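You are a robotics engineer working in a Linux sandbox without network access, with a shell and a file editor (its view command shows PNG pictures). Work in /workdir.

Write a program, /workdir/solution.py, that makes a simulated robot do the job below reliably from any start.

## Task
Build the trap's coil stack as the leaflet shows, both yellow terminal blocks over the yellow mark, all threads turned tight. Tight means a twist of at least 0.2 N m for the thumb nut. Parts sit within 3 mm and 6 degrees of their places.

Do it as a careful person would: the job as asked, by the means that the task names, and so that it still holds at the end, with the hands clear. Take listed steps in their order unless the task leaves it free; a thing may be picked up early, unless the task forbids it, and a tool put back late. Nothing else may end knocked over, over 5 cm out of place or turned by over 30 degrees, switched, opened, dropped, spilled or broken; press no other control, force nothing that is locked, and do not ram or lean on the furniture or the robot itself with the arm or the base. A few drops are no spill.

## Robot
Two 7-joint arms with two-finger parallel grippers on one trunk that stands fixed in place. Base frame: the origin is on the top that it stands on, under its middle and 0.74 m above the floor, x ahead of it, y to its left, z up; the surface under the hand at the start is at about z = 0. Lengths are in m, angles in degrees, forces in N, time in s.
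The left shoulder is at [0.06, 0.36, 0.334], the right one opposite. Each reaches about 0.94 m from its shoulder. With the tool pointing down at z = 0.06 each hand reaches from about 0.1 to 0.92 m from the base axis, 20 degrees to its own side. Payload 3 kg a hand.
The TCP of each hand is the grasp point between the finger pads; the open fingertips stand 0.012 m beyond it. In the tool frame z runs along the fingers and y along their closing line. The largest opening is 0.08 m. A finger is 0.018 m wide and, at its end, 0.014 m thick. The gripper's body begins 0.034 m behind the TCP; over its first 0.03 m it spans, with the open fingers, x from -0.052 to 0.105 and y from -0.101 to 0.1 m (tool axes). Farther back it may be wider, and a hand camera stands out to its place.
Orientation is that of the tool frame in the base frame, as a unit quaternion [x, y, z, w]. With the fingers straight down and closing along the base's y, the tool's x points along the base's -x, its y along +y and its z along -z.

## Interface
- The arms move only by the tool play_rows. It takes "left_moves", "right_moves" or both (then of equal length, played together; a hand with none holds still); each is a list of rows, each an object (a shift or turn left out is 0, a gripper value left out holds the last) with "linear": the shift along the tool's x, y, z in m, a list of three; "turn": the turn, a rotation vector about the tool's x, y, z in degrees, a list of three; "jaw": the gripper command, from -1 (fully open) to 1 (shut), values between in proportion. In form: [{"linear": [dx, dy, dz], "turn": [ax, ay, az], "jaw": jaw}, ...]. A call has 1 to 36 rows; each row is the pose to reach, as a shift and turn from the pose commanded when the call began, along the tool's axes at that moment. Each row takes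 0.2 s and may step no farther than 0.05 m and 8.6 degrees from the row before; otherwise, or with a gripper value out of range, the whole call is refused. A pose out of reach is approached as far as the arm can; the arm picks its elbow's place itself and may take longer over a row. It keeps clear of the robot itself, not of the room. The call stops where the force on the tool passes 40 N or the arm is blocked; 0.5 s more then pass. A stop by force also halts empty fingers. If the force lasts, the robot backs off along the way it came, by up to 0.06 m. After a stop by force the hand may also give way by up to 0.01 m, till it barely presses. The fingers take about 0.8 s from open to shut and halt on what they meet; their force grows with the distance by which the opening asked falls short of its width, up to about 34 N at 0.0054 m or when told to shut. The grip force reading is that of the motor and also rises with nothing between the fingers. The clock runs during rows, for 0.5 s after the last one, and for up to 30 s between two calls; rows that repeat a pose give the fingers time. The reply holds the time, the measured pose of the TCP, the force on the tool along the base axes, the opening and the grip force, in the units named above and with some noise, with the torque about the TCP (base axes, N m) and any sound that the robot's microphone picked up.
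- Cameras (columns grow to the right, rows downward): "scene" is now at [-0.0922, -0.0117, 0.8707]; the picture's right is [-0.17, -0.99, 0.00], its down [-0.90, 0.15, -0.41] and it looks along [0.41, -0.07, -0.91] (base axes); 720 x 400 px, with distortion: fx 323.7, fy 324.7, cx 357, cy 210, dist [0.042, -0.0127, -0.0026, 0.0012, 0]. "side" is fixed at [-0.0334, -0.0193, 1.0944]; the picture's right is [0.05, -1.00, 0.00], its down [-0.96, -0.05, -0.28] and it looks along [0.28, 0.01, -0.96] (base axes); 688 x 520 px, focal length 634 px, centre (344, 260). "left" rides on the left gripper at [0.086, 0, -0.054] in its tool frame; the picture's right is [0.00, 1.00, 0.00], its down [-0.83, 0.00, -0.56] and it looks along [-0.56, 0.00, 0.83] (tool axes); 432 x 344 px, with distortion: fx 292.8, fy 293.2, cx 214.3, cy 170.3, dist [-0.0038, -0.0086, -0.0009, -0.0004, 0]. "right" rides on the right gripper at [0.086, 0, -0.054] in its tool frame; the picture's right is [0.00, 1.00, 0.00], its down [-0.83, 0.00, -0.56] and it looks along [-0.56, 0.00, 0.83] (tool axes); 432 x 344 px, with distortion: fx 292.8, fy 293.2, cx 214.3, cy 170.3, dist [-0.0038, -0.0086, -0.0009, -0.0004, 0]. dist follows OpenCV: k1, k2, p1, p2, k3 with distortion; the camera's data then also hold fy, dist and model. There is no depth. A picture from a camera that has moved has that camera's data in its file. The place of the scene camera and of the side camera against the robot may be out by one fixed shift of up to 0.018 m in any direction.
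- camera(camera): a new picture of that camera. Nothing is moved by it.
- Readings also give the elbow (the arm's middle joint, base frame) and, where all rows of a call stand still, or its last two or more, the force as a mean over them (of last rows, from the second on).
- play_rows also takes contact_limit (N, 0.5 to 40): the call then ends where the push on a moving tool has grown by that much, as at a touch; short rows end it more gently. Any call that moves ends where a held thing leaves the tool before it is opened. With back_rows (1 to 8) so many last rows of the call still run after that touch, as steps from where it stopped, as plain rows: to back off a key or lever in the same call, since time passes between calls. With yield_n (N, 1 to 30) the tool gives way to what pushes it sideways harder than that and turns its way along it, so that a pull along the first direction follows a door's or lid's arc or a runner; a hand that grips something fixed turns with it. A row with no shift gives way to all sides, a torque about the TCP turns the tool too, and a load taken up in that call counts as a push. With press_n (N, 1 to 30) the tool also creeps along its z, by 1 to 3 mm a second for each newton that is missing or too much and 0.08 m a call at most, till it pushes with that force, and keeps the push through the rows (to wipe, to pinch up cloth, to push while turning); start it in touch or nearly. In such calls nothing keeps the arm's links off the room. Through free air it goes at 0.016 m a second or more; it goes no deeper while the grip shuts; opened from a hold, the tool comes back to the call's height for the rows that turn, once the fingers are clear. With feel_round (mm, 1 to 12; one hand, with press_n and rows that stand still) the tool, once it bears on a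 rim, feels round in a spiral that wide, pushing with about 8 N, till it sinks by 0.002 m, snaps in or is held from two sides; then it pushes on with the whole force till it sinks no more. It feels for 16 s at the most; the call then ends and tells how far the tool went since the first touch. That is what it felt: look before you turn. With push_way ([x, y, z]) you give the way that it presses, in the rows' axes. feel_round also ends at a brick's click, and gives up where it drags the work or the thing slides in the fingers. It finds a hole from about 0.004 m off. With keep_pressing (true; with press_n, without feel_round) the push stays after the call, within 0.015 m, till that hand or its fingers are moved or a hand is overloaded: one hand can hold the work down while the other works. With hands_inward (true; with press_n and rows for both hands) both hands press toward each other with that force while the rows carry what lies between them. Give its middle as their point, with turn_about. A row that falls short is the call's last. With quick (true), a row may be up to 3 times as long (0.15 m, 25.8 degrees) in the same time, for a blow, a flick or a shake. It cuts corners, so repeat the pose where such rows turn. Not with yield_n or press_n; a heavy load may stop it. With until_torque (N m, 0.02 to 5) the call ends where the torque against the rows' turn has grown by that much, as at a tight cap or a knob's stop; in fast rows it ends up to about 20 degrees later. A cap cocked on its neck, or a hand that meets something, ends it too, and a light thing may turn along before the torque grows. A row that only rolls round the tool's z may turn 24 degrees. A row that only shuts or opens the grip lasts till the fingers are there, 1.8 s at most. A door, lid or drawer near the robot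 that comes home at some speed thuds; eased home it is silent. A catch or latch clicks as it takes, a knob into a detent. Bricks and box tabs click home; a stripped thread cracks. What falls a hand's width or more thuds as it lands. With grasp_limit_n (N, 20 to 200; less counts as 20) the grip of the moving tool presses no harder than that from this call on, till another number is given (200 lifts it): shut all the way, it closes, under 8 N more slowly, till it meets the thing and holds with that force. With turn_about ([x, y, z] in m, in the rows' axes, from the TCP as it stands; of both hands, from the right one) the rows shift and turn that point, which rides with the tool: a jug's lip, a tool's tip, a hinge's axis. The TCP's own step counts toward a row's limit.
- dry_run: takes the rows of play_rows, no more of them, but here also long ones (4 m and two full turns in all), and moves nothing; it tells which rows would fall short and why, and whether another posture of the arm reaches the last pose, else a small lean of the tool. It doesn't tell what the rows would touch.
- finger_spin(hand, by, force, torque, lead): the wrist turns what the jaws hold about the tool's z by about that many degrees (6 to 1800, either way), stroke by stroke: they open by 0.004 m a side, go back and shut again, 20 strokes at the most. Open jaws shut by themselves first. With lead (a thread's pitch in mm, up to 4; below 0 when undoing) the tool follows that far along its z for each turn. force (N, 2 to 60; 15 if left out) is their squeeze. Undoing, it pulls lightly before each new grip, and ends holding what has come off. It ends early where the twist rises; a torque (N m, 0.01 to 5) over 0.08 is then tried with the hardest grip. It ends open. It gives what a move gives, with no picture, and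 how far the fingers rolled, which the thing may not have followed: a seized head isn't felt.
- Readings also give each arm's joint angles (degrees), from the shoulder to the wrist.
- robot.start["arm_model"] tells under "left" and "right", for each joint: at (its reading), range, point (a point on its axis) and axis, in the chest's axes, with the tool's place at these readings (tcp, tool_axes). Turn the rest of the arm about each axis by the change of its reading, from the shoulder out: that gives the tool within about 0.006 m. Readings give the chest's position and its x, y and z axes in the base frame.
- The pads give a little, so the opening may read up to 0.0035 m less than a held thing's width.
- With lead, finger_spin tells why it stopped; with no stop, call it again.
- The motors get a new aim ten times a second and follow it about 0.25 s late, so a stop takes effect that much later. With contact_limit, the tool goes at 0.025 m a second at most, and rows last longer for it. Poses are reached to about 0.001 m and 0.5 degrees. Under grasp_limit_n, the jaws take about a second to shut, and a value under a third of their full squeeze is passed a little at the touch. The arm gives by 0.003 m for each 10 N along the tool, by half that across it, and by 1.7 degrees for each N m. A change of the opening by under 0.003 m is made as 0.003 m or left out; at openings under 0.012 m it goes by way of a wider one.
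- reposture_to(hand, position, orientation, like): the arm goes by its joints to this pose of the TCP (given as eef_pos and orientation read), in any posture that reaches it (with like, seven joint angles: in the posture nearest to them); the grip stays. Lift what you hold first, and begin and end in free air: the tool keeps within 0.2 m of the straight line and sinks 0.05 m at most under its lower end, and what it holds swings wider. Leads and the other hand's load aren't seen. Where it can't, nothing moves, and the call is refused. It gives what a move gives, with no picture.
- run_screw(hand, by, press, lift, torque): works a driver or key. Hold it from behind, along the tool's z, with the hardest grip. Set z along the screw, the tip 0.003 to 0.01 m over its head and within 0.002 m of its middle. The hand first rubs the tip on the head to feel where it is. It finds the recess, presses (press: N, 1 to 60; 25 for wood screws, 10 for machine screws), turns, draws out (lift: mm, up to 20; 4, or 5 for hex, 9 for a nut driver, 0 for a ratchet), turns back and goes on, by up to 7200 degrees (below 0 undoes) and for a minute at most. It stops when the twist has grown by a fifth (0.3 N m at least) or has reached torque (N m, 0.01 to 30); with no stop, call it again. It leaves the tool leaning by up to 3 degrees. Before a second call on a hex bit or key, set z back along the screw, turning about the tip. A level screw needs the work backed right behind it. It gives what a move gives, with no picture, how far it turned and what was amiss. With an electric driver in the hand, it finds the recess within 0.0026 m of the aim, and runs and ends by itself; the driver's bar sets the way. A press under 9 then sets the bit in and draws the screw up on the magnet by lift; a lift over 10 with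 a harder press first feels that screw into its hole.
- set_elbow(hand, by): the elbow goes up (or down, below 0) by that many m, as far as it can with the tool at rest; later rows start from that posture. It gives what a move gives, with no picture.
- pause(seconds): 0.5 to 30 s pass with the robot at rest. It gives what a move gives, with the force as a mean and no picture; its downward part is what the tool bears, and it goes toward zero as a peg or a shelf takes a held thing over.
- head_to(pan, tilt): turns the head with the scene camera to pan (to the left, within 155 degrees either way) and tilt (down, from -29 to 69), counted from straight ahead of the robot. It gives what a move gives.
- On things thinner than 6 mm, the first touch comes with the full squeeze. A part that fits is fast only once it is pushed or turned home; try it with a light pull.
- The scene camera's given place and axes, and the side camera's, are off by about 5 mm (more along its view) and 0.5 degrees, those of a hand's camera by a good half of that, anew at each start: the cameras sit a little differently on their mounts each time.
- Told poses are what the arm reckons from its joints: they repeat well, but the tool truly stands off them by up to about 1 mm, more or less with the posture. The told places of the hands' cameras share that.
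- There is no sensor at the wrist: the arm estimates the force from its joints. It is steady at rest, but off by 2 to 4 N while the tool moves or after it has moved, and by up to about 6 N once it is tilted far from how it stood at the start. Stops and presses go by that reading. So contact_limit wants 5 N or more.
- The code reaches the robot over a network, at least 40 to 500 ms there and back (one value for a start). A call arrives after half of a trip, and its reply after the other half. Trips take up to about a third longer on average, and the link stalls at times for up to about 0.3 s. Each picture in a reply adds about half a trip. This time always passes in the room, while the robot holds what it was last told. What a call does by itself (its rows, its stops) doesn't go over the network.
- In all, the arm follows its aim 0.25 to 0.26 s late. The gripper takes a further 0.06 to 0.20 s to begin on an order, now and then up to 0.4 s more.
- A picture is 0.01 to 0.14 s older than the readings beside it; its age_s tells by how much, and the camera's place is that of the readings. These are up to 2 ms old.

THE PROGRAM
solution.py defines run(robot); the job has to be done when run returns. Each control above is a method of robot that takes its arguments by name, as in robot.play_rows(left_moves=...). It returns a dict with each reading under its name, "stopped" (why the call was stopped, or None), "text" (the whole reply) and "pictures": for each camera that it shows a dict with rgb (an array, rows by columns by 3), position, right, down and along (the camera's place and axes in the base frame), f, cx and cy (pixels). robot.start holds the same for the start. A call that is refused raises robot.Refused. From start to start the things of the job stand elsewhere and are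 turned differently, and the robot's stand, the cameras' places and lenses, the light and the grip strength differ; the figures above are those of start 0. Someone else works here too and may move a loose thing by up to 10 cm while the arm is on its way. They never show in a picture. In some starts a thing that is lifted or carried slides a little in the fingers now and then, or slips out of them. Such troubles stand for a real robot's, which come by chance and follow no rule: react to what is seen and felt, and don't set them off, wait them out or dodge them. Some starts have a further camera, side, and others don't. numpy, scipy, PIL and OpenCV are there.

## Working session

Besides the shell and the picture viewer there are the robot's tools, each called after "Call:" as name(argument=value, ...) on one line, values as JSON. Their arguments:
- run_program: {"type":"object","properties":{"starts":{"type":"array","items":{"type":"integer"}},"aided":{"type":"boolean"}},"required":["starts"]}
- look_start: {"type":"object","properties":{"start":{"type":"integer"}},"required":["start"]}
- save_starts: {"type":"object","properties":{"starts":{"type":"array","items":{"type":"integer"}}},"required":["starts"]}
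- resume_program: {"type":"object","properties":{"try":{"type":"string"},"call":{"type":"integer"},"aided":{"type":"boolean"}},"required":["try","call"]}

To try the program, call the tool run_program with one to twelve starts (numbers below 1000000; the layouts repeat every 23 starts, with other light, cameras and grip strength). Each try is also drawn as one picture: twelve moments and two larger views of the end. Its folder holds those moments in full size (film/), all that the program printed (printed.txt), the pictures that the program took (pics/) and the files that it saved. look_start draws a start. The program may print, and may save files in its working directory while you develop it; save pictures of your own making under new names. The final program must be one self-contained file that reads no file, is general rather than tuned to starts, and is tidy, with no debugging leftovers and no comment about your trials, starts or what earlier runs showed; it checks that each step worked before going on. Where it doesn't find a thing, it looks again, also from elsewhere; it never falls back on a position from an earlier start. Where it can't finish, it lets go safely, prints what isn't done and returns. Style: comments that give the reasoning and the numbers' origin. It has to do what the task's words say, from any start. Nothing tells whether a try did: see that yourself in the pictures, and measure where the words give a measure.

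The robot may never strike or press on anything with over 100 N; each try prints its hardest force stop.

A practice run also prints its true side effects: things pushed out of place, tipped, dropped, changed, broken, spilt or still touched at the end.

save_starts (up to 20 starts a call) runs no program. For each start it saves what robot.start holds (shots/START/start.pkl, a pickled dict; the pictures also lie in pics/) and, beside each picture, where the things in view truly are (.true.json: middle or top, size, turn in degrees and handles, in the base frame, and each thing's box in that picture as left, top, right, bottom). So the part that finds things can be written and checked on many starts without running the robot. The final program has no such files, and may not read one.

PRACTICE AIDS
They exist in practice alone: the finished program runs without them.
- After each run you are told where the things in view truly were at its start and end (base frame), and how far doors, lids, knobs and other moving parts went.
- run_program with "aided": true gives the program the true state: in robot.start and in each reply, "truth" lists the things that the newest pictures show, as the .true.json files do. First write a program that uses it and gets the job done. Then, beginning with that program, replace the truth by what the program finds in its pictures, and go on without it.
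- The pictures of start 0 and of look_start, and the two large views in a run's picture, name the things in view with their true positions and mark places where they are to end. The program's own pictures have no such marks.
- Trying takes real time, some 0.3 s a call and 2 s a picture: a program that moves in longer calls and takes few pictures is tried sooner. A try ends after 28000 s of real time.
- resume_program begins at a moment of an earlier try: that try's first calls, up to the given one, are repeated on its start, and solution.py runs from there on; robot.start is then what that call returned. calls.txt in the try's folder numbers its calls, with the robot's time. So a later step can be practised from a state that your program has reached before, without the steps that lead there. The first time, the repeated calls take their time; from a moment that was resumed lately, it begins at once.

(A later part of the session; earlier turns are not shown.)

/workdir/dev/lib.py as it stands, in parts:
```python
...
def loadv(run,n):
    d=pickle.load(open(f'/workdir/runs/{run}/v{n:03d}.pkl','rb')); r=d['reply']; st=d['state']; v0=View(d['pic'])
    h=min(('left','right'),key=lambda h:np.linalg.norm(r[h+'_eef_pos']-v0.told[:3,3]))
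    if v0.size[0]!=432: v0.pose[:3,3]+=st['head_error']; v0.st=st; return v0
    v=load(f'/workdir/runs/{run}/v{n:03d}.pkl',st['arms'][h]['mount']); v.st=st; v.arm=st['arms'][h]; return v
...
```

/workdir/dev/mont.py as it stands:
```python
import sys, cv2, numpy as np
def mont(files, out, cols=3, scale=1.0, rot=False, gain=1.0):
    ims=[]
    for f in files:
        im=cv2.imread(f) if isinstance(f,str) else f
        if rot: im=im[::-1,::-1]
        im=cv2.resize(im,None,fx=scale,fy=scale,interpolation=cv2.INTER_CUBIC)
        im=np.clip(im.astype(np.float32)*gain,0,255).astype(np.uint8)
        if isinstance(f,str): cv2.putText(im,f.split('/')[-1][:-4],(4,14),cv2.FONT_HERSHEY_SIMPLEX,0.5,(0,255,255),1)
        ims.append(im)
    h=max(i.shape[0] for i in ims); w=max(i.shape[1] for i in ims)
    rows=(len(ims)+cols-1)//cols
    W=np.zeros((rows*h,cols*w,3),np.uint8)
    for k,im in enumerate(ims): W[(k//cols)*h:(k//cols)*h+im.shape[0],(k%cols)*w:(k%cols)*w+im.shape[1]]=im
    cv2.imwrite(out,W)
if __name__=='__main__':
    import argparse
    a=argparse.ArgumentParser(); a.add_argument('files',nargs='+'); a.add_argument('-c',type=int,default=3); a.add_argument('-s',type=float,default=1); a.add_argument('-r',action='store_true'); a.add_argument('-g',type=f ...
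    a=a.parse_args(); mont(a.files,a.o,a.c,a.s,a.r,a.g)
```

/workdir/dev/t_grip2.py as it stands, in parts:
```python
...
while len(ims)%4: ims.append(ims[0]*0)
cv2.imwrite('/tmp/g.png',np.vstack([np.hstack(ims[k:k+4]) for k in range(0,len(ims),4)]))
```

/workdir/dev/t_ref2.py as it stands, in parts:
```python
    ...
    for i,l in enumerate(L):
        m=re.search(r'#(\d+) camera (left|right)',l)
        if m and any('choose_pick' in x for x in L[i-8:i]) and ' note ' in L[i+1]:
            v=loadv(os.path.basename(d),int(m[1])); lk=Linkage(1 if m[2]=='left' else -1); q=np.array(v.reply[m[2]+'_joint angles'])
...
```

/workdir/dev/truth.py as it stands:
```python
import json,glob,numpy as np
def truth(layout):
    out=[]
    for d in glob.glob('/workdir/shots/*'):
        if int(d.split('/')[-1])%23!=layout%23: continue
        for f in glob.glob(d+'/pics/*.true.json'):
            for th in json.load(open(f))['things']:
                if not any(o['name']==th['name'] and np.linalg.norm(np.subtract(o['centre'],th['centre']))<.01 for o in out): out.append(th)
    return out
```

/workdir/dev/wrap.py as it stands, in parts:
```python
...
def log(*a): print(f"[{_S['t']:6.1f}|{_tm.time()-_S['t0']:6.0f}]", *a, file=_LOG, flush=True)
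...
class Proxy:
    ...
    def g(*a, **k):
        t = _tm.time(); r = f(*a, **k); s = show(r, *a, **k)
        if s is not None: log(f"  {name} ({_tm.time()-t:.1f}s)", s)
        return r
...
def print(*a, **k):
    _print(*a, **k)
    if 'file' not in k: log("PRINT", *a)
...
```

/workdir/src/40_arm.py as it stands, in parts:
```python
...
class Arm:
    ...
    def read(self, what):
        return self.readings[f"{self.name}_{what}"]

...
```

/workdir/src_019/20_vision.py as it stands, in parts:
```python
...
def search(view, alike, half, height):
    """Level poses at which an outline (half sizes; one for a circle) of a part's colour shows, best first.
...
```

Call:
run_program(starts=[0,1,2,4,5,6,7,8,9,10,11,13])

```text
start 0: the program ran to its end; ended at 725 s after 373 calls; force stops 0; side effects: none; picture: runs/021_start0/film.png
truly, at the start (base frame, m): red coil middle [0.19, 0.079, 0.011], turned 177.0 degrees; blue coil middle [0.46, -0.211, 0.011], turned -102.0 degrees; cell cradle middle [0.396, 0.139, 0.008], turned -87.0 degrees; glass cell middle [0.329, 0.37, 0.011], turned 140.0 degrees; clamp plate middle [0.18, -0.159, 0.01], turned -74.0 degrees; spacer sleeve middle [0.113, 0.217, 0.014], turned 60.0 degrees; spacer sleeve middle [0.184, 0.161, 0.014], turned -23.0 degrees; spacer sleeve middle [0.452, 0.248, 0.014], turned -130.0 degrees; spacer sleeve middle [0.247, 0.258, 0.014], turned -50.0 degrees; thumb nut middle [0.361, -0.48, 0.008], turned -22.0 degrees; thumb nut middle [0.318, -0.237, 0.008], turned 8.0 degrees; thumb nut middle [0.503, -0.369, 0.008], turned -6.0 degrees; thumb nut middle [0.372, -0.331, 0.008], turned 15.0 degrees; leaflet middle [0.661, -0.055, 0.133], turned -89.0 degrees
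truly, at the end (base frame, m): red coil middle [0.351, -0.049, 0.025], turned -90.0 degrees; blue coil middle [0.35, -0.05, 0.08], turned -91.0 degrees; cell cradle middle [0.35, -0.051, 0.044], turned -90.0 degrees; glass cell middle [0.35, -0.051, 0.052], turned -90.0 degrees; clamp plate middle [0.514, -0.12, 0.01], turned -88.0 degrees; spacer sleeve middle [0.314, -0.097, 0.055], turned 136.0 degrees; spacer sleeve middle [0.315, -0.003, 0.055], turned -39.0 degrees; spacer sleeve middle [0.387, -0.097, 0.055], turned -117.0 degrees; spacer sleeve middle [0.386, -0.003, 0.055], turned -80.0 degrees; thumb nut middle [0.361, -0.48, 0.008], turned -22.0 degrees; thumb nut middle [0.318, -0.237, 0.008], turned 8.0 degrees; thumb nut middle [0.503, -0.369, 0.008], turned -6.0 degrees; thumb nut middle [0.372, -0.331, 0.008], turned 15.0 degrees
FORCED DROP of cell cradle step 1 at base [ -1. -87. 138.]
Trying again: forced slip.
FORCED DROP of glass cell step 2 at base [-94.  67. 139.]
Trying again: forced slip.
Trying again: the glass cell is not where it was.
FORCED DROP of spacer sleeve step 3 at base [ 23.  99. 132.]
Trying again: forced slip.
FORCED DROP of clamp plate step 8 at base [ 41.  84. 134.]
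Trying again: forced slip.
Trying again: the jaws shut to 0 mm, which is not a clamp plate.
Trying again: the jaws shut to 0 mm, which is not a clamp plate.
Trying again: the jaws shut to 0 mm, which is not a clamp plate.
Trying again: the jaws shut to 0 mm, which is not a clamp plate.
Trying again: the jaws shut to 0 mm, which is not a clamp plate.
Trying again: the jaws shut to 0 mm, which is not a clamp plate.
Trying again: the jaws shut to 0 mm, which is not a clamp plate.
Trying again: the jaws shut to 0 mm, which is not a clamp plate.
Trying again: the jaws shut to 0 mm, which is not a clamp plate.
Trying again: the jaws shut to 0 mm, which is not a clamp plate.
Trying again: the jaws shut to 0 mm, which is not a clamp plate.
Trying again: the jaws shut to 0 mm, which is not a clamp plate.
Trying again: the jaws shut to 0 mm, which is not a clamp plate.
Trying again: the jaws shut to 0 mm, which is not a clamp plate.
Giving up: the clamp plate could not be put on.
Not put on: clamp plate, thumb nut, thumb nut, thumb nut, thumb nut.
end t=725 real=1142

start 1: the program ran to its end; ended at 720 s after 377 calls; force stops 2, the hardest at 40 N; side effects: none; picture: runs/021_start1/film.png
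truly, at the start (base frame, m): red coil middle [0.378, 0.259, 0.011], turned -27.0 degrees; blue coil middle [0.502, -0.258, 0.011], turned 85.0 degrees; cell cradle middle [0.151, 0.054, 0.008], turned -107.0 degrees; glass cell middle [0.49, 0.412, 0.011], turned -120.0 degrees; clamp plate middle [0.17, -0.167, 0.01], turned 20.0 degrees; spacer sleeve middle [0.507, 0.17, 0.014], turned -79.0 degrees; spacer sleeve middle [0.275, 0.322, 0.014], turned 120.0 degrees; spacer sleeve middle [0.298, 0.389, 0.014], turned -172.0 degrees; spacer sleeve middle [0.359, 0.486, 0.014], turned -129.0 degrees; thumb nut middle [0.299, -0.074, 0.008], turned 156.0 degrees; thumb nut middle [0.342, -0.307, 0.008], turned 14.0 degrees; thumb nut middle [0.172, -0.343, 0.008], turned 174.0 degrees; thumb nut middle [0.384, -0.378, 0.008], turned -140.0 degrees; leaflet middle [0.644, 0.046, 0.133], turned -94.0 degrees; ruler middle [0.7, 0.5, 0.002], turned -86.0 degrees
truly, at the end (base frame, m): red coil middle [0.35, 0.05, 0.025], turned -90.0 degrees; blue coil middle [0.235, 0.013, 0.02], turned -74.0 degrees; cell cradle middle [0.351, 0.049, 0.044], turned -90.0 degrees; glass cell middle [0.351, 0.049, 0.052], turned 90.0 degrees; clamp plate middle [0.35, 0.05, 0.079], turned 90.0 degrees; spacer sleeve middle [0.385, 0.003, 0.055], turned -127.0 degrees; spacer sleeve middle [0.386, 0.098, 0.055], turned 112.0 degrees; spacer sleeve middle [0.314, 0.098, 0.055], turned -156.0 degrees; spacer sleeve middle [0.314, 0.003, 0.055], turned 113.0 degrees; thumb nut middle [0.299, -0.074, 0.008], turned 156.0 degrees; thumb nut middle [0.342, -0.307, 0.008], turned 14.0 degrees; thumb nut middle [0.172, -0.343, 0.008], turned 174.0 degrees; thumb nut middle [0.384,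 -0.378, 0.008], turned -140.0 degrees
FORCED DROP of cell cradle step 1 at base [-39. 101. 144.]
Trying again: forced slip.
FORCED DROP of blue coil step 7 at base [ 38.  -6. 130.]
Trying again: forced slip.
Trying again: the left arm fell short of its aim.
Trying again: the left arm fell short of its aim.
The clamp plate did not go on; aiming anew.
Trying again: the left arm fell short of its aim.
Trying again: the left arm fell short of its aim.
Trying again: the clamp plate slipped out of the fingers.
Trying again: the left arm fell short of its aim.
Trying again: the left arm fell short of its aim.
The clamp plate did not go on; aiming anew.
Trying again: the left arm fell short of its aim.
Trying again: the left arm fell short of its aim.
Trying again: the left arm fell short of its aim.
Trying again: the left arm fell short of its aim.
Trying again: the clamp plate does not show in its place.
Trying again: neither arm can reach the clamp plate.
Trying again: neither arm can reach the clamp plate.
Trying again: neither arm can reach the clamp plate.
Trying again: neither arm can reach the clamp plate.
Trying again: neither arm can reach the clamp plate.
Trying again: neither arm can reach the clamp plate.
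Giving up: the clamp plate could not be put on.
Not put on: clamp plate, thumb nut, thumb nut, thumb nut, thumb nut.
end t=720 real=1261

start 2: the program ran to its end; ended at 1201 s after 352 calls; force stops 0; side effects: none; picture: runs/021_start2/film.png
truly, at the start (base frame, m): red coil middle [0.149, 0.107, 0.011], turned 170.0 degrees; blue coil middle [0.459, -0.137, 0.011], turned -17.0 degrees; cell cradle middle [0.397, 0.385, 0.008], turned -78.0 degrees; glass cell middle [0.466, 0.556, 0.011], turned -150.0 degrees; clamp plate middle [0.289, -0.078, 0.01], turned -84.0 degrees; spacer sleeve middle [0.243, 0.45, 0.014], turned 143.0 degrees; spacer sleeve middle [0.287, 0.284, 0.014], turned -151.0 degrees; spacer sleeve middle [0.547, 0.56, 0.014], turned 125.0 degrees; thumb nut middle [0.404, -0.249, 0.008], turned 171.0 degrees; thumb nut middle [0.155, -0.06, 0.008], turned 131.0 degrees; thumb nut middle [0.212, -0.196, 0.008], turned 166.0 degrees; thumb nut middle [0.269, 0.025, 0.008], turned 136.0 degrees; leaflet middle [0.664, 0.149, 0.133], turned -90.0 degrees
truly, at the end (base frame, m): red coil middle [0.35, 0.15, 0.025], turned -90.0 degrees; blue coil middle [0.351, 0.15, 0.08], turned -90.0 degrees; cell cradle middle [0.351, 0.151, 0.044], turned 90.0 degrees; glass cell middle [0.509, 0.126, 0.011], turned -120.0 degrees; clamp plate middle [0.351, 0.15, 0.1], turned -90.0 degrees; spacer sleeve middle [0.314, 0.197, 0.055], turned -140.0 degrees; spacer sleeve middle [0.386, 0.197, 0.055], turned -166.0 degrees; spacer sleeve middle [0.386, 0.103, 0.055], turned 9.0 degrees; thumb nut middle [0.386, 0.103, 0.103], turned 92.0 degrees; thumb nut middle [0.314, 0.103, 0.103], turned -147.0 degrees; thumb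 nut middle [0.386, 0.197, 0.103], turned 118.0 degrees; thumb nut middle [0.314, 0.197, 0.103], turned -145.0 degrees
FORCED DROP of glass cell step 2 at base [-11.  20. 139.]
Trying again: forced slip.
Trying again: neither arm can reach the spacer sleeve.
Trying again: the jaws shut to 0 mm, which is not a thumb nut.
Trying again: no way was found for the right arm.
Trying again: no way was found for the right arm.
The stack is built and its four nuts are tight.
end t=1201 real=1751

start 4: the program ran to its end; ended at 1198 s after 339 calls; force stops 0; side effects: none; picture: runs/021_start4/film.png
truly, at the start (base frame, m): red coil middle [0.141, -0.054, 0.011], turned -81.0 degrees; blue coil middle [0.422, -0.293, 0.011], turned -166.0 degrees; cell cradle middle [0.431, 0.172, 0.008], turned -171.0 degrees; glass cell middle [0.558, 0.279, 0.011], turned -158.0 degrees; clamp plate middle [0.529, -0.484, 0.01], turned -137.0 degrees; spacer sleeve middle [0.417, 0.084, 0.014], turned 32.0 degrees; spacer sleeve middle [0.369, 0.36, 0.014], turned 127.0 degrees; spacer sleeve middle [0.228, 0.366, 0.014], turned -21.0 degrees; spacer sleeve middle [0.291, 0.091, 0.014], turned -21.0 degrees; thumb nut middle [0.245, -0.211, 0.008], turned 1.0 degrees; thumb nut middle [0.282, -0.453, 0.008], turned -83.0 degrees; thumb nut middle [0.295, -0.199, 0.008], turned 153.0 degrees; leaflet middle [0.64, -0.106, 0.133], turned -88.0 degrees; tape measure middle [0.69, -0.58, 0.033], turned -70.0 degrees; ruler middle [0.7, 0.4, 0.002], turned -86.0 degrees
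truly, at the end (base frame, m): red coil middle [0.351, -0.05, 0.025], turned -90.0 degrees; blue coil middle [0.349, -0.05, 0.08], turned -90.0 degrees; cell cradle middle [0.35, -0.051, 0.044], turned -90.0 degrees; glass cell middle [0.35, -0.051, 0.052], turned 90.0 degrees; clamp plate middle [0.349, -0.05, 0.1], turned -90.0 degrees; spacer sleeve middle [0.386, -0.097, 0.055], turned 46.0 degrees; spacer sleeve middle [0.386, -0.003, 0.055], turned 51.0 degrees; spacer sleeve middle [0.314, -0.097, 0.055], turned 7.0 degrees; spacer sleeve middle [0.314, -0.003, 0.055], turned -50.0 degrees; thumb nut middle [0.386, -0.097, 0.103], turned -39.0 degrees; thumb nut middle [0.386, -0.003, 0.103], turned 117.0 degrees; thumb nut middle [0.314, -0.003, 0.103], turned 160.0 degrees; thumb nut middle [0.314, -0.097, 0.103], turned -72.0 degrees
Trying again: the jaws shut to 0 mm, which is not a cell cradle.
FORCED DROP of spacer sleeve step 6 at base [ 28.  65. 142.]
Trying again: forced slip.
FORCED DROP of clamp plate step 8 at base [ 21. -19. 145.]
Trying again: forced slip.
Trying again: the clamp plate is not where it was.
The stack is built and its four nuts are tight.
end t=1198 real=1819

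start 5: the program ran to its end; ended at 1280 s after 362 calls; force stops 0; side effects: none; picture: runs/021_start5/film.png
truly, at the start (base frame, m): red coil middle [0.137, 0.026, 0.011], turned 108.0 degrees; blue coil middle [0.538, -0.402, 0.011], turned -103.0 degrees; cell cradle middle [0.465, 0.184, 0.008], turned -178.0 degrees; glass cell middle [0.235, 0.217, 0.011], turned 160.0 degrees; clamp plate middle [0.438, -0.234, 0.01], turned 120.0 degrees; spacer sleeve middle [0.334, 0.215, 0.014], turned 97.0 degrees; spacer sleeve middle [0.32, 0.303, 0.014], turned 124.0 degrees; spacer sleeve middle [0.164, 0.297, 0.014], turned -178.0 degrees; spacer sleeve middle [0.553, 0.357, 0.014], turned 55.0 degrees; thumb nut middle [0.127, -0.127, 0.008], turned 95.0 degrees; thumb nut middle [0.223, -0.092, 0.008], turned -128.0 degrees; thumb nut middle [0.24, -0.502, 0.008], turned 4.0 degrees; thumb nut middle [0.328, -0.37, 0.008], turned -134.0 degrees; leaflet middle [0.658, -0.004, 0.133], turned -88.0 degrees; ruler middle [0.7, 0.4, 0.002], turned -86.0 degrees
truly, at the end (base frame, m): red coil middle [0.35, -0.05, 0.025], turned -90.0 degrees; blue coil middle [0.35, -0.05, 0.08], turned -90.0 degrees; cell cradle middle [0.35, -0.049, 0.044], turned -90.0 degrees; glass cell middle [0.37, 0.147, 0.011], turned -176.0 degrees; clamp plate middle [0.35, -0.051, 0.1], turned -90.0 degrees; spacer sleeve middle [0.386, -0.097, 0.055], turned 37.0 degrees; spacer sleeve middle [0.386, -0.003, 0.055], turned 125.0 degrees; spacer sleeve middle [0.314, -0.098, 0.055], turned -77.0 degrees; spacer sleeve middle [0.314, -0.003, 0.055], turned -79.0 degrees; thumb nut middle [0.386, -0.003, 0.103], turned 160.0 degrees; thumb nut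 middle [0.386, -0.097, 0.103], turned 165.0 degrees; thumb nut middle [0.314, -0.097, 0.103], turned -149.0 degrees; thumb nut middle [0.314, -0.003, 0.103], turned 142.0 degrees
Trying again: the red coil slipped out of the fingers.
FORCED DROP of glass cell step 2 at base [-44. -11. 135.]
Trying again: forced slip.
Trying again: the spacer sleeve needs another grip.
Trying again: the spacer sleeve needs another grip.
FORCED DROP of spacer sleeve step 6 at base [106. -87. 143.]
Trying again: forced slip.
Trying again: the fingers met something over the spacer sleeve.
Trying again: neither arm can reach the spacer sleeve.
Trying again: the spacer sleeve is not where it was.
Trying again: the spacer sleeve is not where it was.
FORCED DROP of clamp plate step 8 at base [-97.  11. 146.]
Trying again: forced slip.
The stack is built and its four nuts are tight.
end t=1280 real=1951

start 6: the program ran to its end; ended at 692 s after 189 calls; force stops 0; side effects: none; picture: runs/021_start6/film.png
truly, at the start (base frame, m): red coil middle [0.216, 0.258, 0.011], turned -101.0 degrees; blue coil middle [0.46, -0.216, 0.011], turned -56.0 degrees; cell cradle middle [0.357, 0.352, 0.008], turned -98.0 degrees; glass cell middle [0.535, 0.418, 0.011], turned 158.0 degrees; clamp plate middle [0.12, -0.143, 0.01], turned -26.0 degrees; spacer sleeve middle [0.327, 0.189, 0.014], turned -159.0 degrees; spacer sleeve middle [0.219, 0.439, 0.014], turned 151.0 degrees; spacer sleeve middle [0.214, 0.393, 0.014], turned 73.0 degrees; spacer sleeve middle [0.301, 0.448, 0.014], turned 141.0 degrees; thumb nut middle [0.344, -0.249, 0.008], turned 166.0 degrees; thumb nut middle [0.286, -0.156, 0.008], turned -90.0 degrees; thumb nut middle [0.16, -0.028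, 0.008], turned 47.0 degrees; thumb nut middle [0.208, -0.36, 0.008], turned 95.0 degrees; leaflet middle [0.597, 0.109, 0.133], turned -91.0 degrees
truly, at the end (base frame, m): red coil middle [0.314, -0.073, 0.02], turned -90.0 degrees; blue coil middle [0.46, -0.216, 0.011], turned -56.0 degrees; cell cradle middle [0.357, 0.352, 0.008], turned -98.0 degrees; glass cell middle [0.535, 0.418, 0.011], turned 158.0 degrees; clamp plate middle [0.12, -0.143, 0.01], turned -26.0 degrees; spacer sleeve middle [0.327, 0.189, 0.014], turned -159.0 degrees; spacer sleeve middle [0.219, 0.439, 0.014], turned 151.0 degrees; spacer sleeve middle [0.214, 0.393, 0.014], turned 73.0 degrees; spacer sleeve middle [0.301, 0.448, 0.014], turned 141.0 degrees; thumb nut middle [0.344, -0.249, 0.008], turned 166.0 degrees; thumb nut middle [0.286, -0.156, 0.008], turned -90.0 degrees; thumb nut middle [0.16, -0.028, 0.008], turned 47.0 degrees; thumb nut middle [0.208, -0.36, 0.008], turned 95.0 degrees
FORCED DROP of red coil step 0 at base [ -5.  18. 146.]
Trying again: forced slip.
Giving up: the red coil could not be found.
Not put on: red coil, cell cradle, glass cell, spacer sleeve, spacer sleeve, spacer sleeve, spacer sleeve, blue coil, clamp plate, thumb nut, thumb nut, thumb nut, thumb nut.
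end t=692 real=1226

start 7: the program ran to its end; ended at 1299 s after 374 calls; force stops 0; side effects: none; picture: runs/021_start7/film.png
truly, at the start (base frame, m): red coil middle [0.174, -0.062, 0.011], turned -150.0 degrees; blue coil middle [0.466, -0.512, 0.011], turned 137.0 degrees; cell cradle middle [0.433, 0.047, 0.008], turned -130.0 degrees; glass cell middle [0.145, 0.151, 0.011], turned -74.0 degrees; clamp plate middle [0.304, -0.334, 0.01], turned 27.0 degrees; spacer sleeve middle [0.247, 0.072, 0.014], turned -36.0 degrees; spacer sleeve middle [0.485, 0.268, 0.014], turned -126.0 degrees; spacer sleeve middle [0.266, 0.215, 0.014], turned 113.0 degrees; spacer sleeve middle [0.189, 0.263, 0.014], turned 142.0 degrees; thumb nut middle [0.301, -0.636, 0.008], turned -139.0 degrees; thumb nut middle [0.193, -0.269, 0.008], turned -6.0 degrees; thumb nut middle [0.188, -0.571, 0.008], turned -171.0 degrees; leaflet middle [0.634, -0.2, 0.133], turned -86.0 degrees
truly, at the end (base frame, m): red coil middle [0.35, -0.15, 0.025], turned -90.0 degrees; blue coil middle [0.351, -0.15, 0.08], turned -90.0 degrees; cell cradle middle [0.35, -0.149, 0.044], turned 90.0 degrees; glass cell middle [0.349, -0.15, 0.052], turned -90.0 degrees; clamp plate middle [0.35, -0.15, 0.1], turned 90.0 degrees; spacer sleeve middle [0.386, -0.197, 0.055], turned -66.0 degrees; spacer sleeve middle [0.314, -0.103, 0.055], turned -112.0 degrees; spacer sleeve middle [0.386, -0.103, 0.055], turned 113.0 degrees; spacer sleeve middle [0.314, -0.197, 0.055], turned -128.0 degrees; thumb nut middle [0.314, -0.103, 0.103], turned 35.0 degrees; thumb nut middle [0.386, -0.197, 0.103], turned 37.0 degrees; thumb nut middle [0.386, -0.103, 0.103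], turned 117.0 degrees; thumb nut middle [0.314, -0.197, 0.103], turned 88.0 degrees
Trying again: the red coil slipped out of the fingers.
FORCED DROP of thumb nut step 9 at base [ -7.  75. 137.]
Trying again: forced slip.
The stack is built and its four nuts are tight.
end t=1299 real=1871

start 8: the program ran to its end; ended at 319 s after 102 calls; force stops 0; side effects: none; picture: runs/021_start8/film.png
truly, at the start (base frame, m): red coil middle [0.184, -0.227, 0.011], turned -60.0 degrees; blue coil middle [0.391, -0.459, 0.011], turned 22.0 degrees; cell cradle middle [0.154, -0.017, 0.008], turned -179.0 degrees; glass cell middle [0.214, 0.309, 0.011], turned -25.0 degrees; clamp plate middle [0.204, -0.457, 0.01], turned 131.0 degrees; spacer sleeve middle [0.289, 0.299, 0.014], turned -10.0 degrees; spacer sleeve middle [0.454, -0.047, 0.014], turned -125.0 degrees; spacer sleeve middle [0.367, -0.007, 0.014], turned 107.0 degrees; spacer sleeve middle [0.278, -0.032, 0.014], turned 57.0 degrees; thumb nut middle [0.506, -0.417, 0.008], turned -109.0 degrees; thumb nut middle [0.179, -0.613, 0.008], turned 111.0 degrees; thumb nut middle [0.27, -0.625, 0.008], turned -61.0 degrees; thumb nut middle [0.323, -0.313, 0.008], turned 164.0 degrees; leaflet middle [0.646, -0.116, 0.133], turned -94.0 degrees
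truly, at the end (base frame, m): red coil middle [0.35, -0.151, 0.025], turned -90.0 degrees; blue coil middle [0.391, -0.459, 0.011], turned 22.0 degrees; cell cradle middle [0.35, -0.15, 0.044], turned -90.0 degrees; glass cell middle [0.289, -0.142, 0.025], turned -89.0 degrees; clamp plate middle [0.204, -0.457, 0.01], turned 131.0 degrees; spacer sleeve middle [0.289, 0.299, 0.014], turned -10.0 degrees; spacer sleeve middle [0.454, -0.047, 0.014], turned -125.0 degrees; spacer sleeve middle [0.367, -0.007, 0.014], turned 107.0 degrees; spacer sleeve middle [0.278, -0.032, 0.014], turned 57.0 degrees; thumb nut middle [0.506, -0.417, 0.008], turned -109.0 degrees; thumb nut middle [0.179, -0.613, 0.008], turned 111.0 degrees; thumb nut middle [0.27, -0.625, 0.008], turned -61.0 degrees; thumb nut middle [0.323, -0.313, 0.008], turned 164.0 degrees
FORCED DROP of glass cell step 2 at base [ -8. -61. 143.]
Trying again: forced slip.
Trying again: neither arm can reach the glass cell.
Trying again: neither arm can reach the glass cell.
Trying again: neither arm can reach the glass cell.
Trying again: neither arm can reach the glass cell.
Trying again: neither arm can reach the glass cell.
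Trying again: neither arm can reach the glass cell.
Trying again: neither arm can reach the glass cell.
Trying again: neither arm can reach the glass cell.
Trying again: neither arm can reach the glass cell.
Trying again: neither arm can reach the glass cell.
Trying again: neither arm can reach the glass cell.
Trying again: neither arm can reach the glass cell.
Trying again: neither arm can reach the glass cell.
Trying again: neither arm can reach the glass cell.
Giving up: the glass cell could not be put on.
Not put on: glass cell, spacer sleeve, spacer sleeve, spacer sleeve, spacer sleeve, blue coil, clamp plate, thumb nut, thumb nut, thumb nut, thumb nut.
end t=319 real=689

start 9: the program ran to its end; ended at 584 s after 238 calls; force stops 0; side effects: none; picture: runs/021_start9/film.png
truly, at the start (base frame, m): red coil middle [0.132, 0.184, 0.011], turned -135.0 degrees; blue coil middle [0.439, -0.205, 0.011], turned 120.0 degrees; cell cradle middle [0.305, 0.669, 0.008], turned 123.0 degrees; glass cell middle [0.342, 0.431, 0.011], turned -149.0 degrees; clamp plate middle [0.335, -0.056, 0.01], turned 176.0 degrees; spacer sleeve middle [0.501, 0.473, 0.014], turned -147.0 degrees; spacer sleeve middle [0.412, 0.449, 0.014], turned -35.0 degrees; spacer sleeve middle [0.151, 0.563, 0.014], turned 48.0 degrees; spacer sleeve middle [0.467, 0.408, 0.014], turned -42.0 degrees; thumb nut middle [0.437, -0.057, 0.008], turned 115.0 degrees; thumb nut middle [0.224, 0.017, 0.008], turned 176.0 degrees; thumb nut middle [0.475, 0.067, 0.008], turned -2.0 degrees; thumb nut middle [0.311, -0.154, 0.008], turned 141.0 degrees; leaflet middle [0.654, 0.166, 0.133], turned -91.0 degrees; ruler middle [0.7, 0.6, 0.002], turned -86.0 degrees
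truly, at the end (base frame, m): red coil middle [0.35, 0.151, 0.025], turned -90.0 degrees; blue coil middle [0.439, -0.205, 0.011], turned 120.0 degrees; cell cradle middle [0.374, 0.34, 0.008], turned 109.0 degrees; glass cell middle [0.342, 0.431, 0.011], turned -149.0 degrees; clamp plate middle [0.335, -0.056, 0.01], turned 176.0 degrees; spacer sleeve middle [0.501, 0.473, 0.014], turned -147.0 degrees; spacer sleeve middle [0.412, 0.449, 0.014], turned -35.0 degrees; spacer sleeve middle [0.151, 0.563, 0.014], turned 48.0 degrees; spacer sleeve middle [0.467, 0.408, 0.014], turned -42.0 degrees; thumb nut middle [0.437, -0.057, 0.008], turned 115.0 degrees; thumb nut middle [0.224, 0.017, 0.008], turned 176.0 degrees; thumb nut middle [0.475, 0.067, 0.008], turned -2.0 degrees; thumb nut middle [0.311, -0.154, 0.008], turned 141.0 degrees
truly, parts that move: stapler arm turns from 0 (shut) to 9 (open) degrees: -0 at the start, -0 to -0 on the way, -0 at the end
FORCED DROP of red coil step 0 at base [-38.  42. 129.]
Trying again: forced slip.
Trying again: the right arm fell short of its aim.
Trying again: the right arm fell short of its aim.
FORCED DROP of cell cradle step 1 at base [-99.  62. 129.]
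Trying again: forced slip.
Trying again: the cell cradle is not where it was.
Trying again: the jaws shut to 0 mm, which is not a cell cradle.
Trying again: the jaws shut to 0 mm, which is not a cell cradle.
Trying again: the jaws shut to 0 mm, which is not a cell cradle.
Trying again: the jaws shut to 0 mm, which is not a cell cradle.
Trying again: the jaws shut to 0 mm, which is not a cell cradle.
Trying again: the jaws shut to 0 mm, which is not a cell cradle.
Trying again: the jaws shut to 0 mm, which is not a cell cradle.
Trying again: the jaws shut to 0 mm, which is not a cell cradle.
Trying again: the jaws shut to 0 mm, which is not a cell cradle.
Trying again: the jaws shut to 0 mm, which is not a cell cradle.
Trying again: the jaws shut to 0 mm, which is not a cell cradle.
Trying again: the jaws shut to 0 mm, which is not a cell cradle.
Trying again: the jaws shut to 0 mm, which is not a cell cradle.
Giving up: the cell cradle could not be put on.
Not put on: cell cradle, glass cell, spacer sleeve, spacer sleeve, spacer sleeve, spacer sleeve, blue coil, clamp plate, thumb nut, thumb nut, thumb nut, thumb nut.
end t=583 real=975

start 10: the program ran to its end; ended at 487 s after 242 calls; force stops 0; side effects: none; picture: runs/021_start10/film.png
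truly, at the start (base frame, m): red coil middle [0.251, 0.322, 0.011], turned 125.0 degrees; blue coil middle [0.187, 0.099, 0.011], turned -73.0 degrees; cell cradle middle [0.415, 0.417, 0.008], turned -16.0 degrees; glass cell middle [0.358, 0.544, 0.011], turned -179.0 degrees; clamp plate middle [0.057, -0.192, 0.01], turned -166.0 degrees; spacer sleeve middle [0.44, 0.662, 0.014], turned 129.0 degrees; spacer sleeve middle [0.255, 0.5, 0.014], turned 118.0 degrees; spacer sleeve middle [0.458, 0.323, 0.014], turned -150.0 degrees; spacer sleeve middle [0.425, 0.542, 0.014], turned -151.0 degrees; thumb nut middle [0.41, 0.021, 0.008], turned 10.0 degrees; thumb nut middle [0.385, -0.098, 0.008], turned -12.0 degrees; thumb nut middle [0.418, -0.178, 0.008], turned -139.0 degrees; thumb nut middle [0.549, -0.193, 0.008], turned 132.0 degrees; leaflet middle [0.624, 0.183, 0.133], turned -87.0 degrees
truly, at the end (base frame, m): red coil middle [0.351, 0.15, 0.025], turned -90.0 degrees; blue coil middle [0.187, 0.099, 0.011], turned -73.0 degrees; cell cradle middle [0.35, 0.151, 0.044], turned -90.0 degrees; glass cell middle [0.351, 0.151, 0.052], turned 90.0 degrees; clamp plate middle [0.057, -0.192, 0.01], turned -166.0 degrees; spacer sleeve middle [0.386, 0.103, 0.055], turned 39.0 degrees; spacer sleeve middle [0.255, 0.5, 0.014], turned 118.0 degrees; spacer sleeve middle [0.458, 0.323, 0.014], turned -150.0 degrees; spacer sleeve middle [0.384, 0.222, 0.021], turned 78.0 degrees; thumb nut middle [0.417, 0.028, 0.008], turned 14.0 degrees; thumb nut middle [0.385, -0.098, 0.008], turned -12.0 degrees; thumb nut middle [0.418, -0.178, 0.008], turned -139.0 degrees; thumb nut middle [0.549, -0.193, 0.008], turned 132.0 degrees
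FORCED DROP of red coil step 0 at base [ 74. -13. 140.]
Trying again: forced slip.
FORCED DROP of glass cell step 2 at base [110. -17. 133.]
Trying again: forced slip.
FORCED DROP of spacer sleeve step 4 at base [-60.  13. 132.]
Trying again: forced slip.
Trying again: neither arm can reach the spacer sleeve.
Trying again: neither arm can reach the spacer sleeve.
Trying again: the spacer sleeve is not where it was.
Trying again: neither arm can reach the spacer sleeve.
Trying again: neither arm can reach the spacer sleeve.
Trying again: the spacer sleeve is not where it was.
Trying again: neither arm can reach the spacer sleeve.
Trying again: neither arm can reach the spacer sleeve.
Trying again: the spacer sleeve is not where it was.
Trying again: neither arm can reach the spacer sleeve.
Trying again: neither arm can reach the spacer sleeve.
Trying again: neither arm can reach the spacer sleeve.
Trying again: neither arm can reach the spacer sleeve.
Trying again: neither arm can reach the spacer sleeve.
Giving up: the spacer sleeve could not be put on.
Not put on: spacer sleeve, spacer sleeve, spacer sleeve, blue coil, clamp plate, thumb nut, thumb nut, thumb nut, thumb nut.
end t=487 real=919

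start 11: the program ran to its end; ended at 631 s after 181 calls; force stops 0; side effects: none; picture: runs/021_start11/film.png
truly, at the start (base frame, m): red coil middle [0.075, 0.186, 0.011], turned 141.0 degrees; blue coil middle [0.342, -0.374, 0.011], turned -41.0 degrees; cell cradle middle [0.409, 0.226, 0.008], turned -57.0 degrees; glass cell middle [0.287, 0.38, 0.011], turned -144.0 degrees; clamp plate middle [0.162, 0.023, 0.01], turned 2.0 degrees; spacer sleeve middle [0.457, 0.006, 0.014], turned -43.0 degrees; spacer sleeve middle [0.301, 0.128, 0.014], turned 58.0 degrees; spacer sleeve middle [0.32, 0.083, 0.014], turned 87.0 degrees; spacer sleeve middle [0.256, 0.105, 0.014], turned -148.0 degrees; thumb nut middle [0.178, -0.134, 0.008], turned -33.0 degrees; thumb nut middle [0.218, -0.528, 0.008], turned 38.0 degrees; thumb nut middle [0.167, -0.369, 0.008], turned 101.0 degrees; thumb nut middle [0.327, -0.208, 0.008], turned 152.0 degrees; leaflet middle [0.624, -0.022, 0.133], turned -94.0 degrees; ruler middle [0.7, 0.4, 0.002], turned -86.0 degrees
truly, at the end (base frame, m): red coil middle [0.341, -0.013, 0.062], turned -112.0 degrees; blue coil middle [0.342, -0.374, 0.011], turned -41.0 degrees; cell cradle middle [0.409, 0.226, 0.008], turned -57.0 degrees; glass cell middle [0.287, 0.38, 0.011], turned -144.0 degrees; clamp plate middle [0.162, 0.023, 0.01], turned 2.0 degrees; spacer sleeve middle [0.457, 0.006, 0.014], turned -43.0 degrees; spacer sleeve middle [0.301, 0.128, 0.014], turned 58.0 degrees; spacer sleeve middle [0.32, 0.083, 0.014], turned 87.0 degrees; spacer sleeve middle [0.256, 0.105, 0.014], turned -148.0 degrees; thumb nut middle [0.178, -0.134, 0.008], turned -33.0 degrees; thumb nut middle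 [0.218, -0.528, 0.008], turned 38.0 degrees; thumb nut middle [0.167, -0.369, 0.008], turned 101.0 degrees; thumb nut middle [0.327, -0.208, 0.008], turned 152.0 degrees
FORCED DROP of red coil step 0 at base [ -5.  15. 133.]
Trying again: forced slip.
Giving up: the red coil could not be found.
Not put on: red coil, cell cradle, glass cell, spacer sleeve, spacer sleeve, spacer sleeve, spacer sleeve, blue coil, clamp plate, thumb nut, thumb nut, thumb nut, thumb nut.
end t=631 real=1173

start 13: the program ran to its end; ended at 741 s after 297 calls; force stops 0; side effects: none; picture: runs/021_start13/film.png
truly, at the start (base frame, m): red coil middle [0.099, 0.164, 0.011], turned 24.0 degrees; blue coil middle [0.477, -0.362, 0.011], turned -175.0 degrees; cell cradle middle [0.35, 0.193, 0.008], turned -99.0 degrees; glass cell middle [0.343, 0.362, 0.011], turned 53.0 degrees; clamp plate middle [0.133, -0.146, 0.01], turned 166.0 degrees; spacer sleeve middle [0.177, 0.48, 0.014], turned -56.0 degrees; spacer sleeve middle [0.23, 0.076, 0.014], turned 45.0 degrees; spacer sleeve middle [0.243, 0.006, 0.014], turned 13.0 degrees; spacer sleeve middle [0.514, 0.313, 0.014], turned 63.0 degrees; thumb nut middle [0.266, -0.263, 0.008], turned -142.0 degrees; thumb nut middle [0.337, -0.213, 0.008], turned -65.0 degrees; thumb nut middle [0.213, -0.333, 0.008], turned -68.0 degrees; thumb nut middle [0.346, -0.338, 0.008], turned -162.0 degrees; leaflet middle [0.58, -0.052, 0.133], turned -98.0 degrees; ruler middle [0.7, 0.4, 0.002], turned -86.0 degrees; tape measure middle [0.69, -0.58, 0.033], turned -70.0 degrees
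truly, at the end (base frame, m): red coil middle [0.35, -0.05, 0.025], turned -90.0 degrees; blue coil middle [0.362, 0.065, 0.021], turned -91.0 degrees; cell cradle middle [0.35, -0.051, 0.044], turned -90.0 degrees; glass cell middle [0.351, -0.051, 0.052], turned 90.0 degrees; clamp plate middle [0.133, -0.146, 0.01], turned 166.0 degrees; spacer sleeve middle [0.314, -0.004, 0.055], turned 160.0 degrees; spacer sleeve middle [0.314, -0.097, 0.055], turned 3.0 degrees; spacer sleeve middle [0.387, -0.097, 0.055], turned 11.0 degrees; spacer sleeve middle [0.386, -0.003, 0.055], turned 41.0 degrees; thumb nut middle [0.266, -0.263, 0.008], turned -142.0 degrees; thumb nut middle [0.337, -0.213, 0.008], turned -65.0 degrees; thumb nut middle [0.213, -0.333, 0.008], turned -68.0 degrees; thumb nut middle [0.346, -0.338, 0.008], turned -162.0 degrees
FORCED DROP of cell cradle step 1 at base [ -7. -10. 130.]
Trying again: forced slip.
Trying again: the cell cradle is not where it was.
FORCED DROP of spacer sleeve step 3 at base [  3.  85. 144.]
Trying again: forced slip.
Trying again: the spacer sleeve needs another grip.
Trying again: neither arm can reach the spacer sleeve.
Trying again: the spacer sleeve is not where it was.
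Trying again: the blue coil is not where it was.
FORCED DROP of blue coil step 7 at base [-116.   21.  131.]
Trying again: forced slip.
Trying again: neither arm can reach the blue coil.
Trying again: neither arm can reach the blue coil.
Trying again: neither arm can reach the blue coil.
Trying again: neither arm can reach the blue coil.
Trying again: neither arm can reach the blue coil.
Trying again: neither arm can reach the blue coil.
Trying again: neither arm can reach the blue coil.
Trying again: neither arm can reach the blue coil.
Trying again: neither arm can reach the blue coil.
Trying again: neither arm can reach the blue coil.
Trying again: neither arm can reach the blue coil.
Trying again: neither arm can reach the blue coil.
Trying again: neither arm can reach the blue coil.
Giving up: the blue coil could not be put on.
Not put on: blue coil, clamp plate, thumb nut, thumb nut, thumb nut, thumb nut.
end t=741 real=1212
```

```bash
cd /workdir/dev; cat > t_drop.py <<'EOF'
exec(open('lib.py').read())
import re
ims=[]
for st,k,skip in ((0,-1,0),(1,1,0),(2,0,0),(5,0,0),(6,0,0),(8,0,0),(9,1,1),(10,2,1),(11,0,0),(13,2,0),(9,0,0),(13,0,0)):
    r=f'021_start{st}'; L=open(f'/workdir/runs/{r}/log.txt').read().split('\n')
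    i=[i for i,l in enumerate(L) if 'FORCED' in l][k]
    cams=[(int(m[1]),j) for j,l in enumerate(L[i:i+60]) if (m:=re.search(r'#(\d+) camera (left|right)',l))]
    n=[c for c,j in cams if ' note ' in L[i+j+1]]
    n=(n[skip] if n and st not in (1,2,5) else cams[0][0])
    if st in (1,2,5): n=[c for c,j in cams if 'sits' in L[i+j+2]]; last=[j for j,l in enumerate(L[i:]) if 'choose_pick' in l][0]; n=[c for c,j in cams if j<last][-1]; print(r,[l[16:] for l in L[i:i+last] if 'sits' in l])
    v=loadv(r,n); im=np.clip(v.image[...,::-1]*1.3,0,255).astype(np.uint8).copy(); cv2.putText(im,f'{st} #{n}',(5,20),0,.6,(0,255,255),2); ims.append(im)
cv2.imwrite('/tmp/g.png',np.vstack([np.hstack(ims[k:k+4]) for k in range(0,12,4)]))
EOF
python t_drop.py
```

```text
021_start1 ['  refine sits [ 0.78  0.7  -0.5  -0.06 -0.05 -0.23] share 0.28', '  refine sits [ 1.16  0.13  2.8  -0.77  0.34 -0.02] share 0.46']
021_start2 ['  refine sits [-1.28  1.61 -2.52 -0.22 -0.04 -0.36] share 0.58']
021_start5 ['  refine sits [-0.57 -0.93  0.1   0.12  0.1  -0.17] share 0.78']
```

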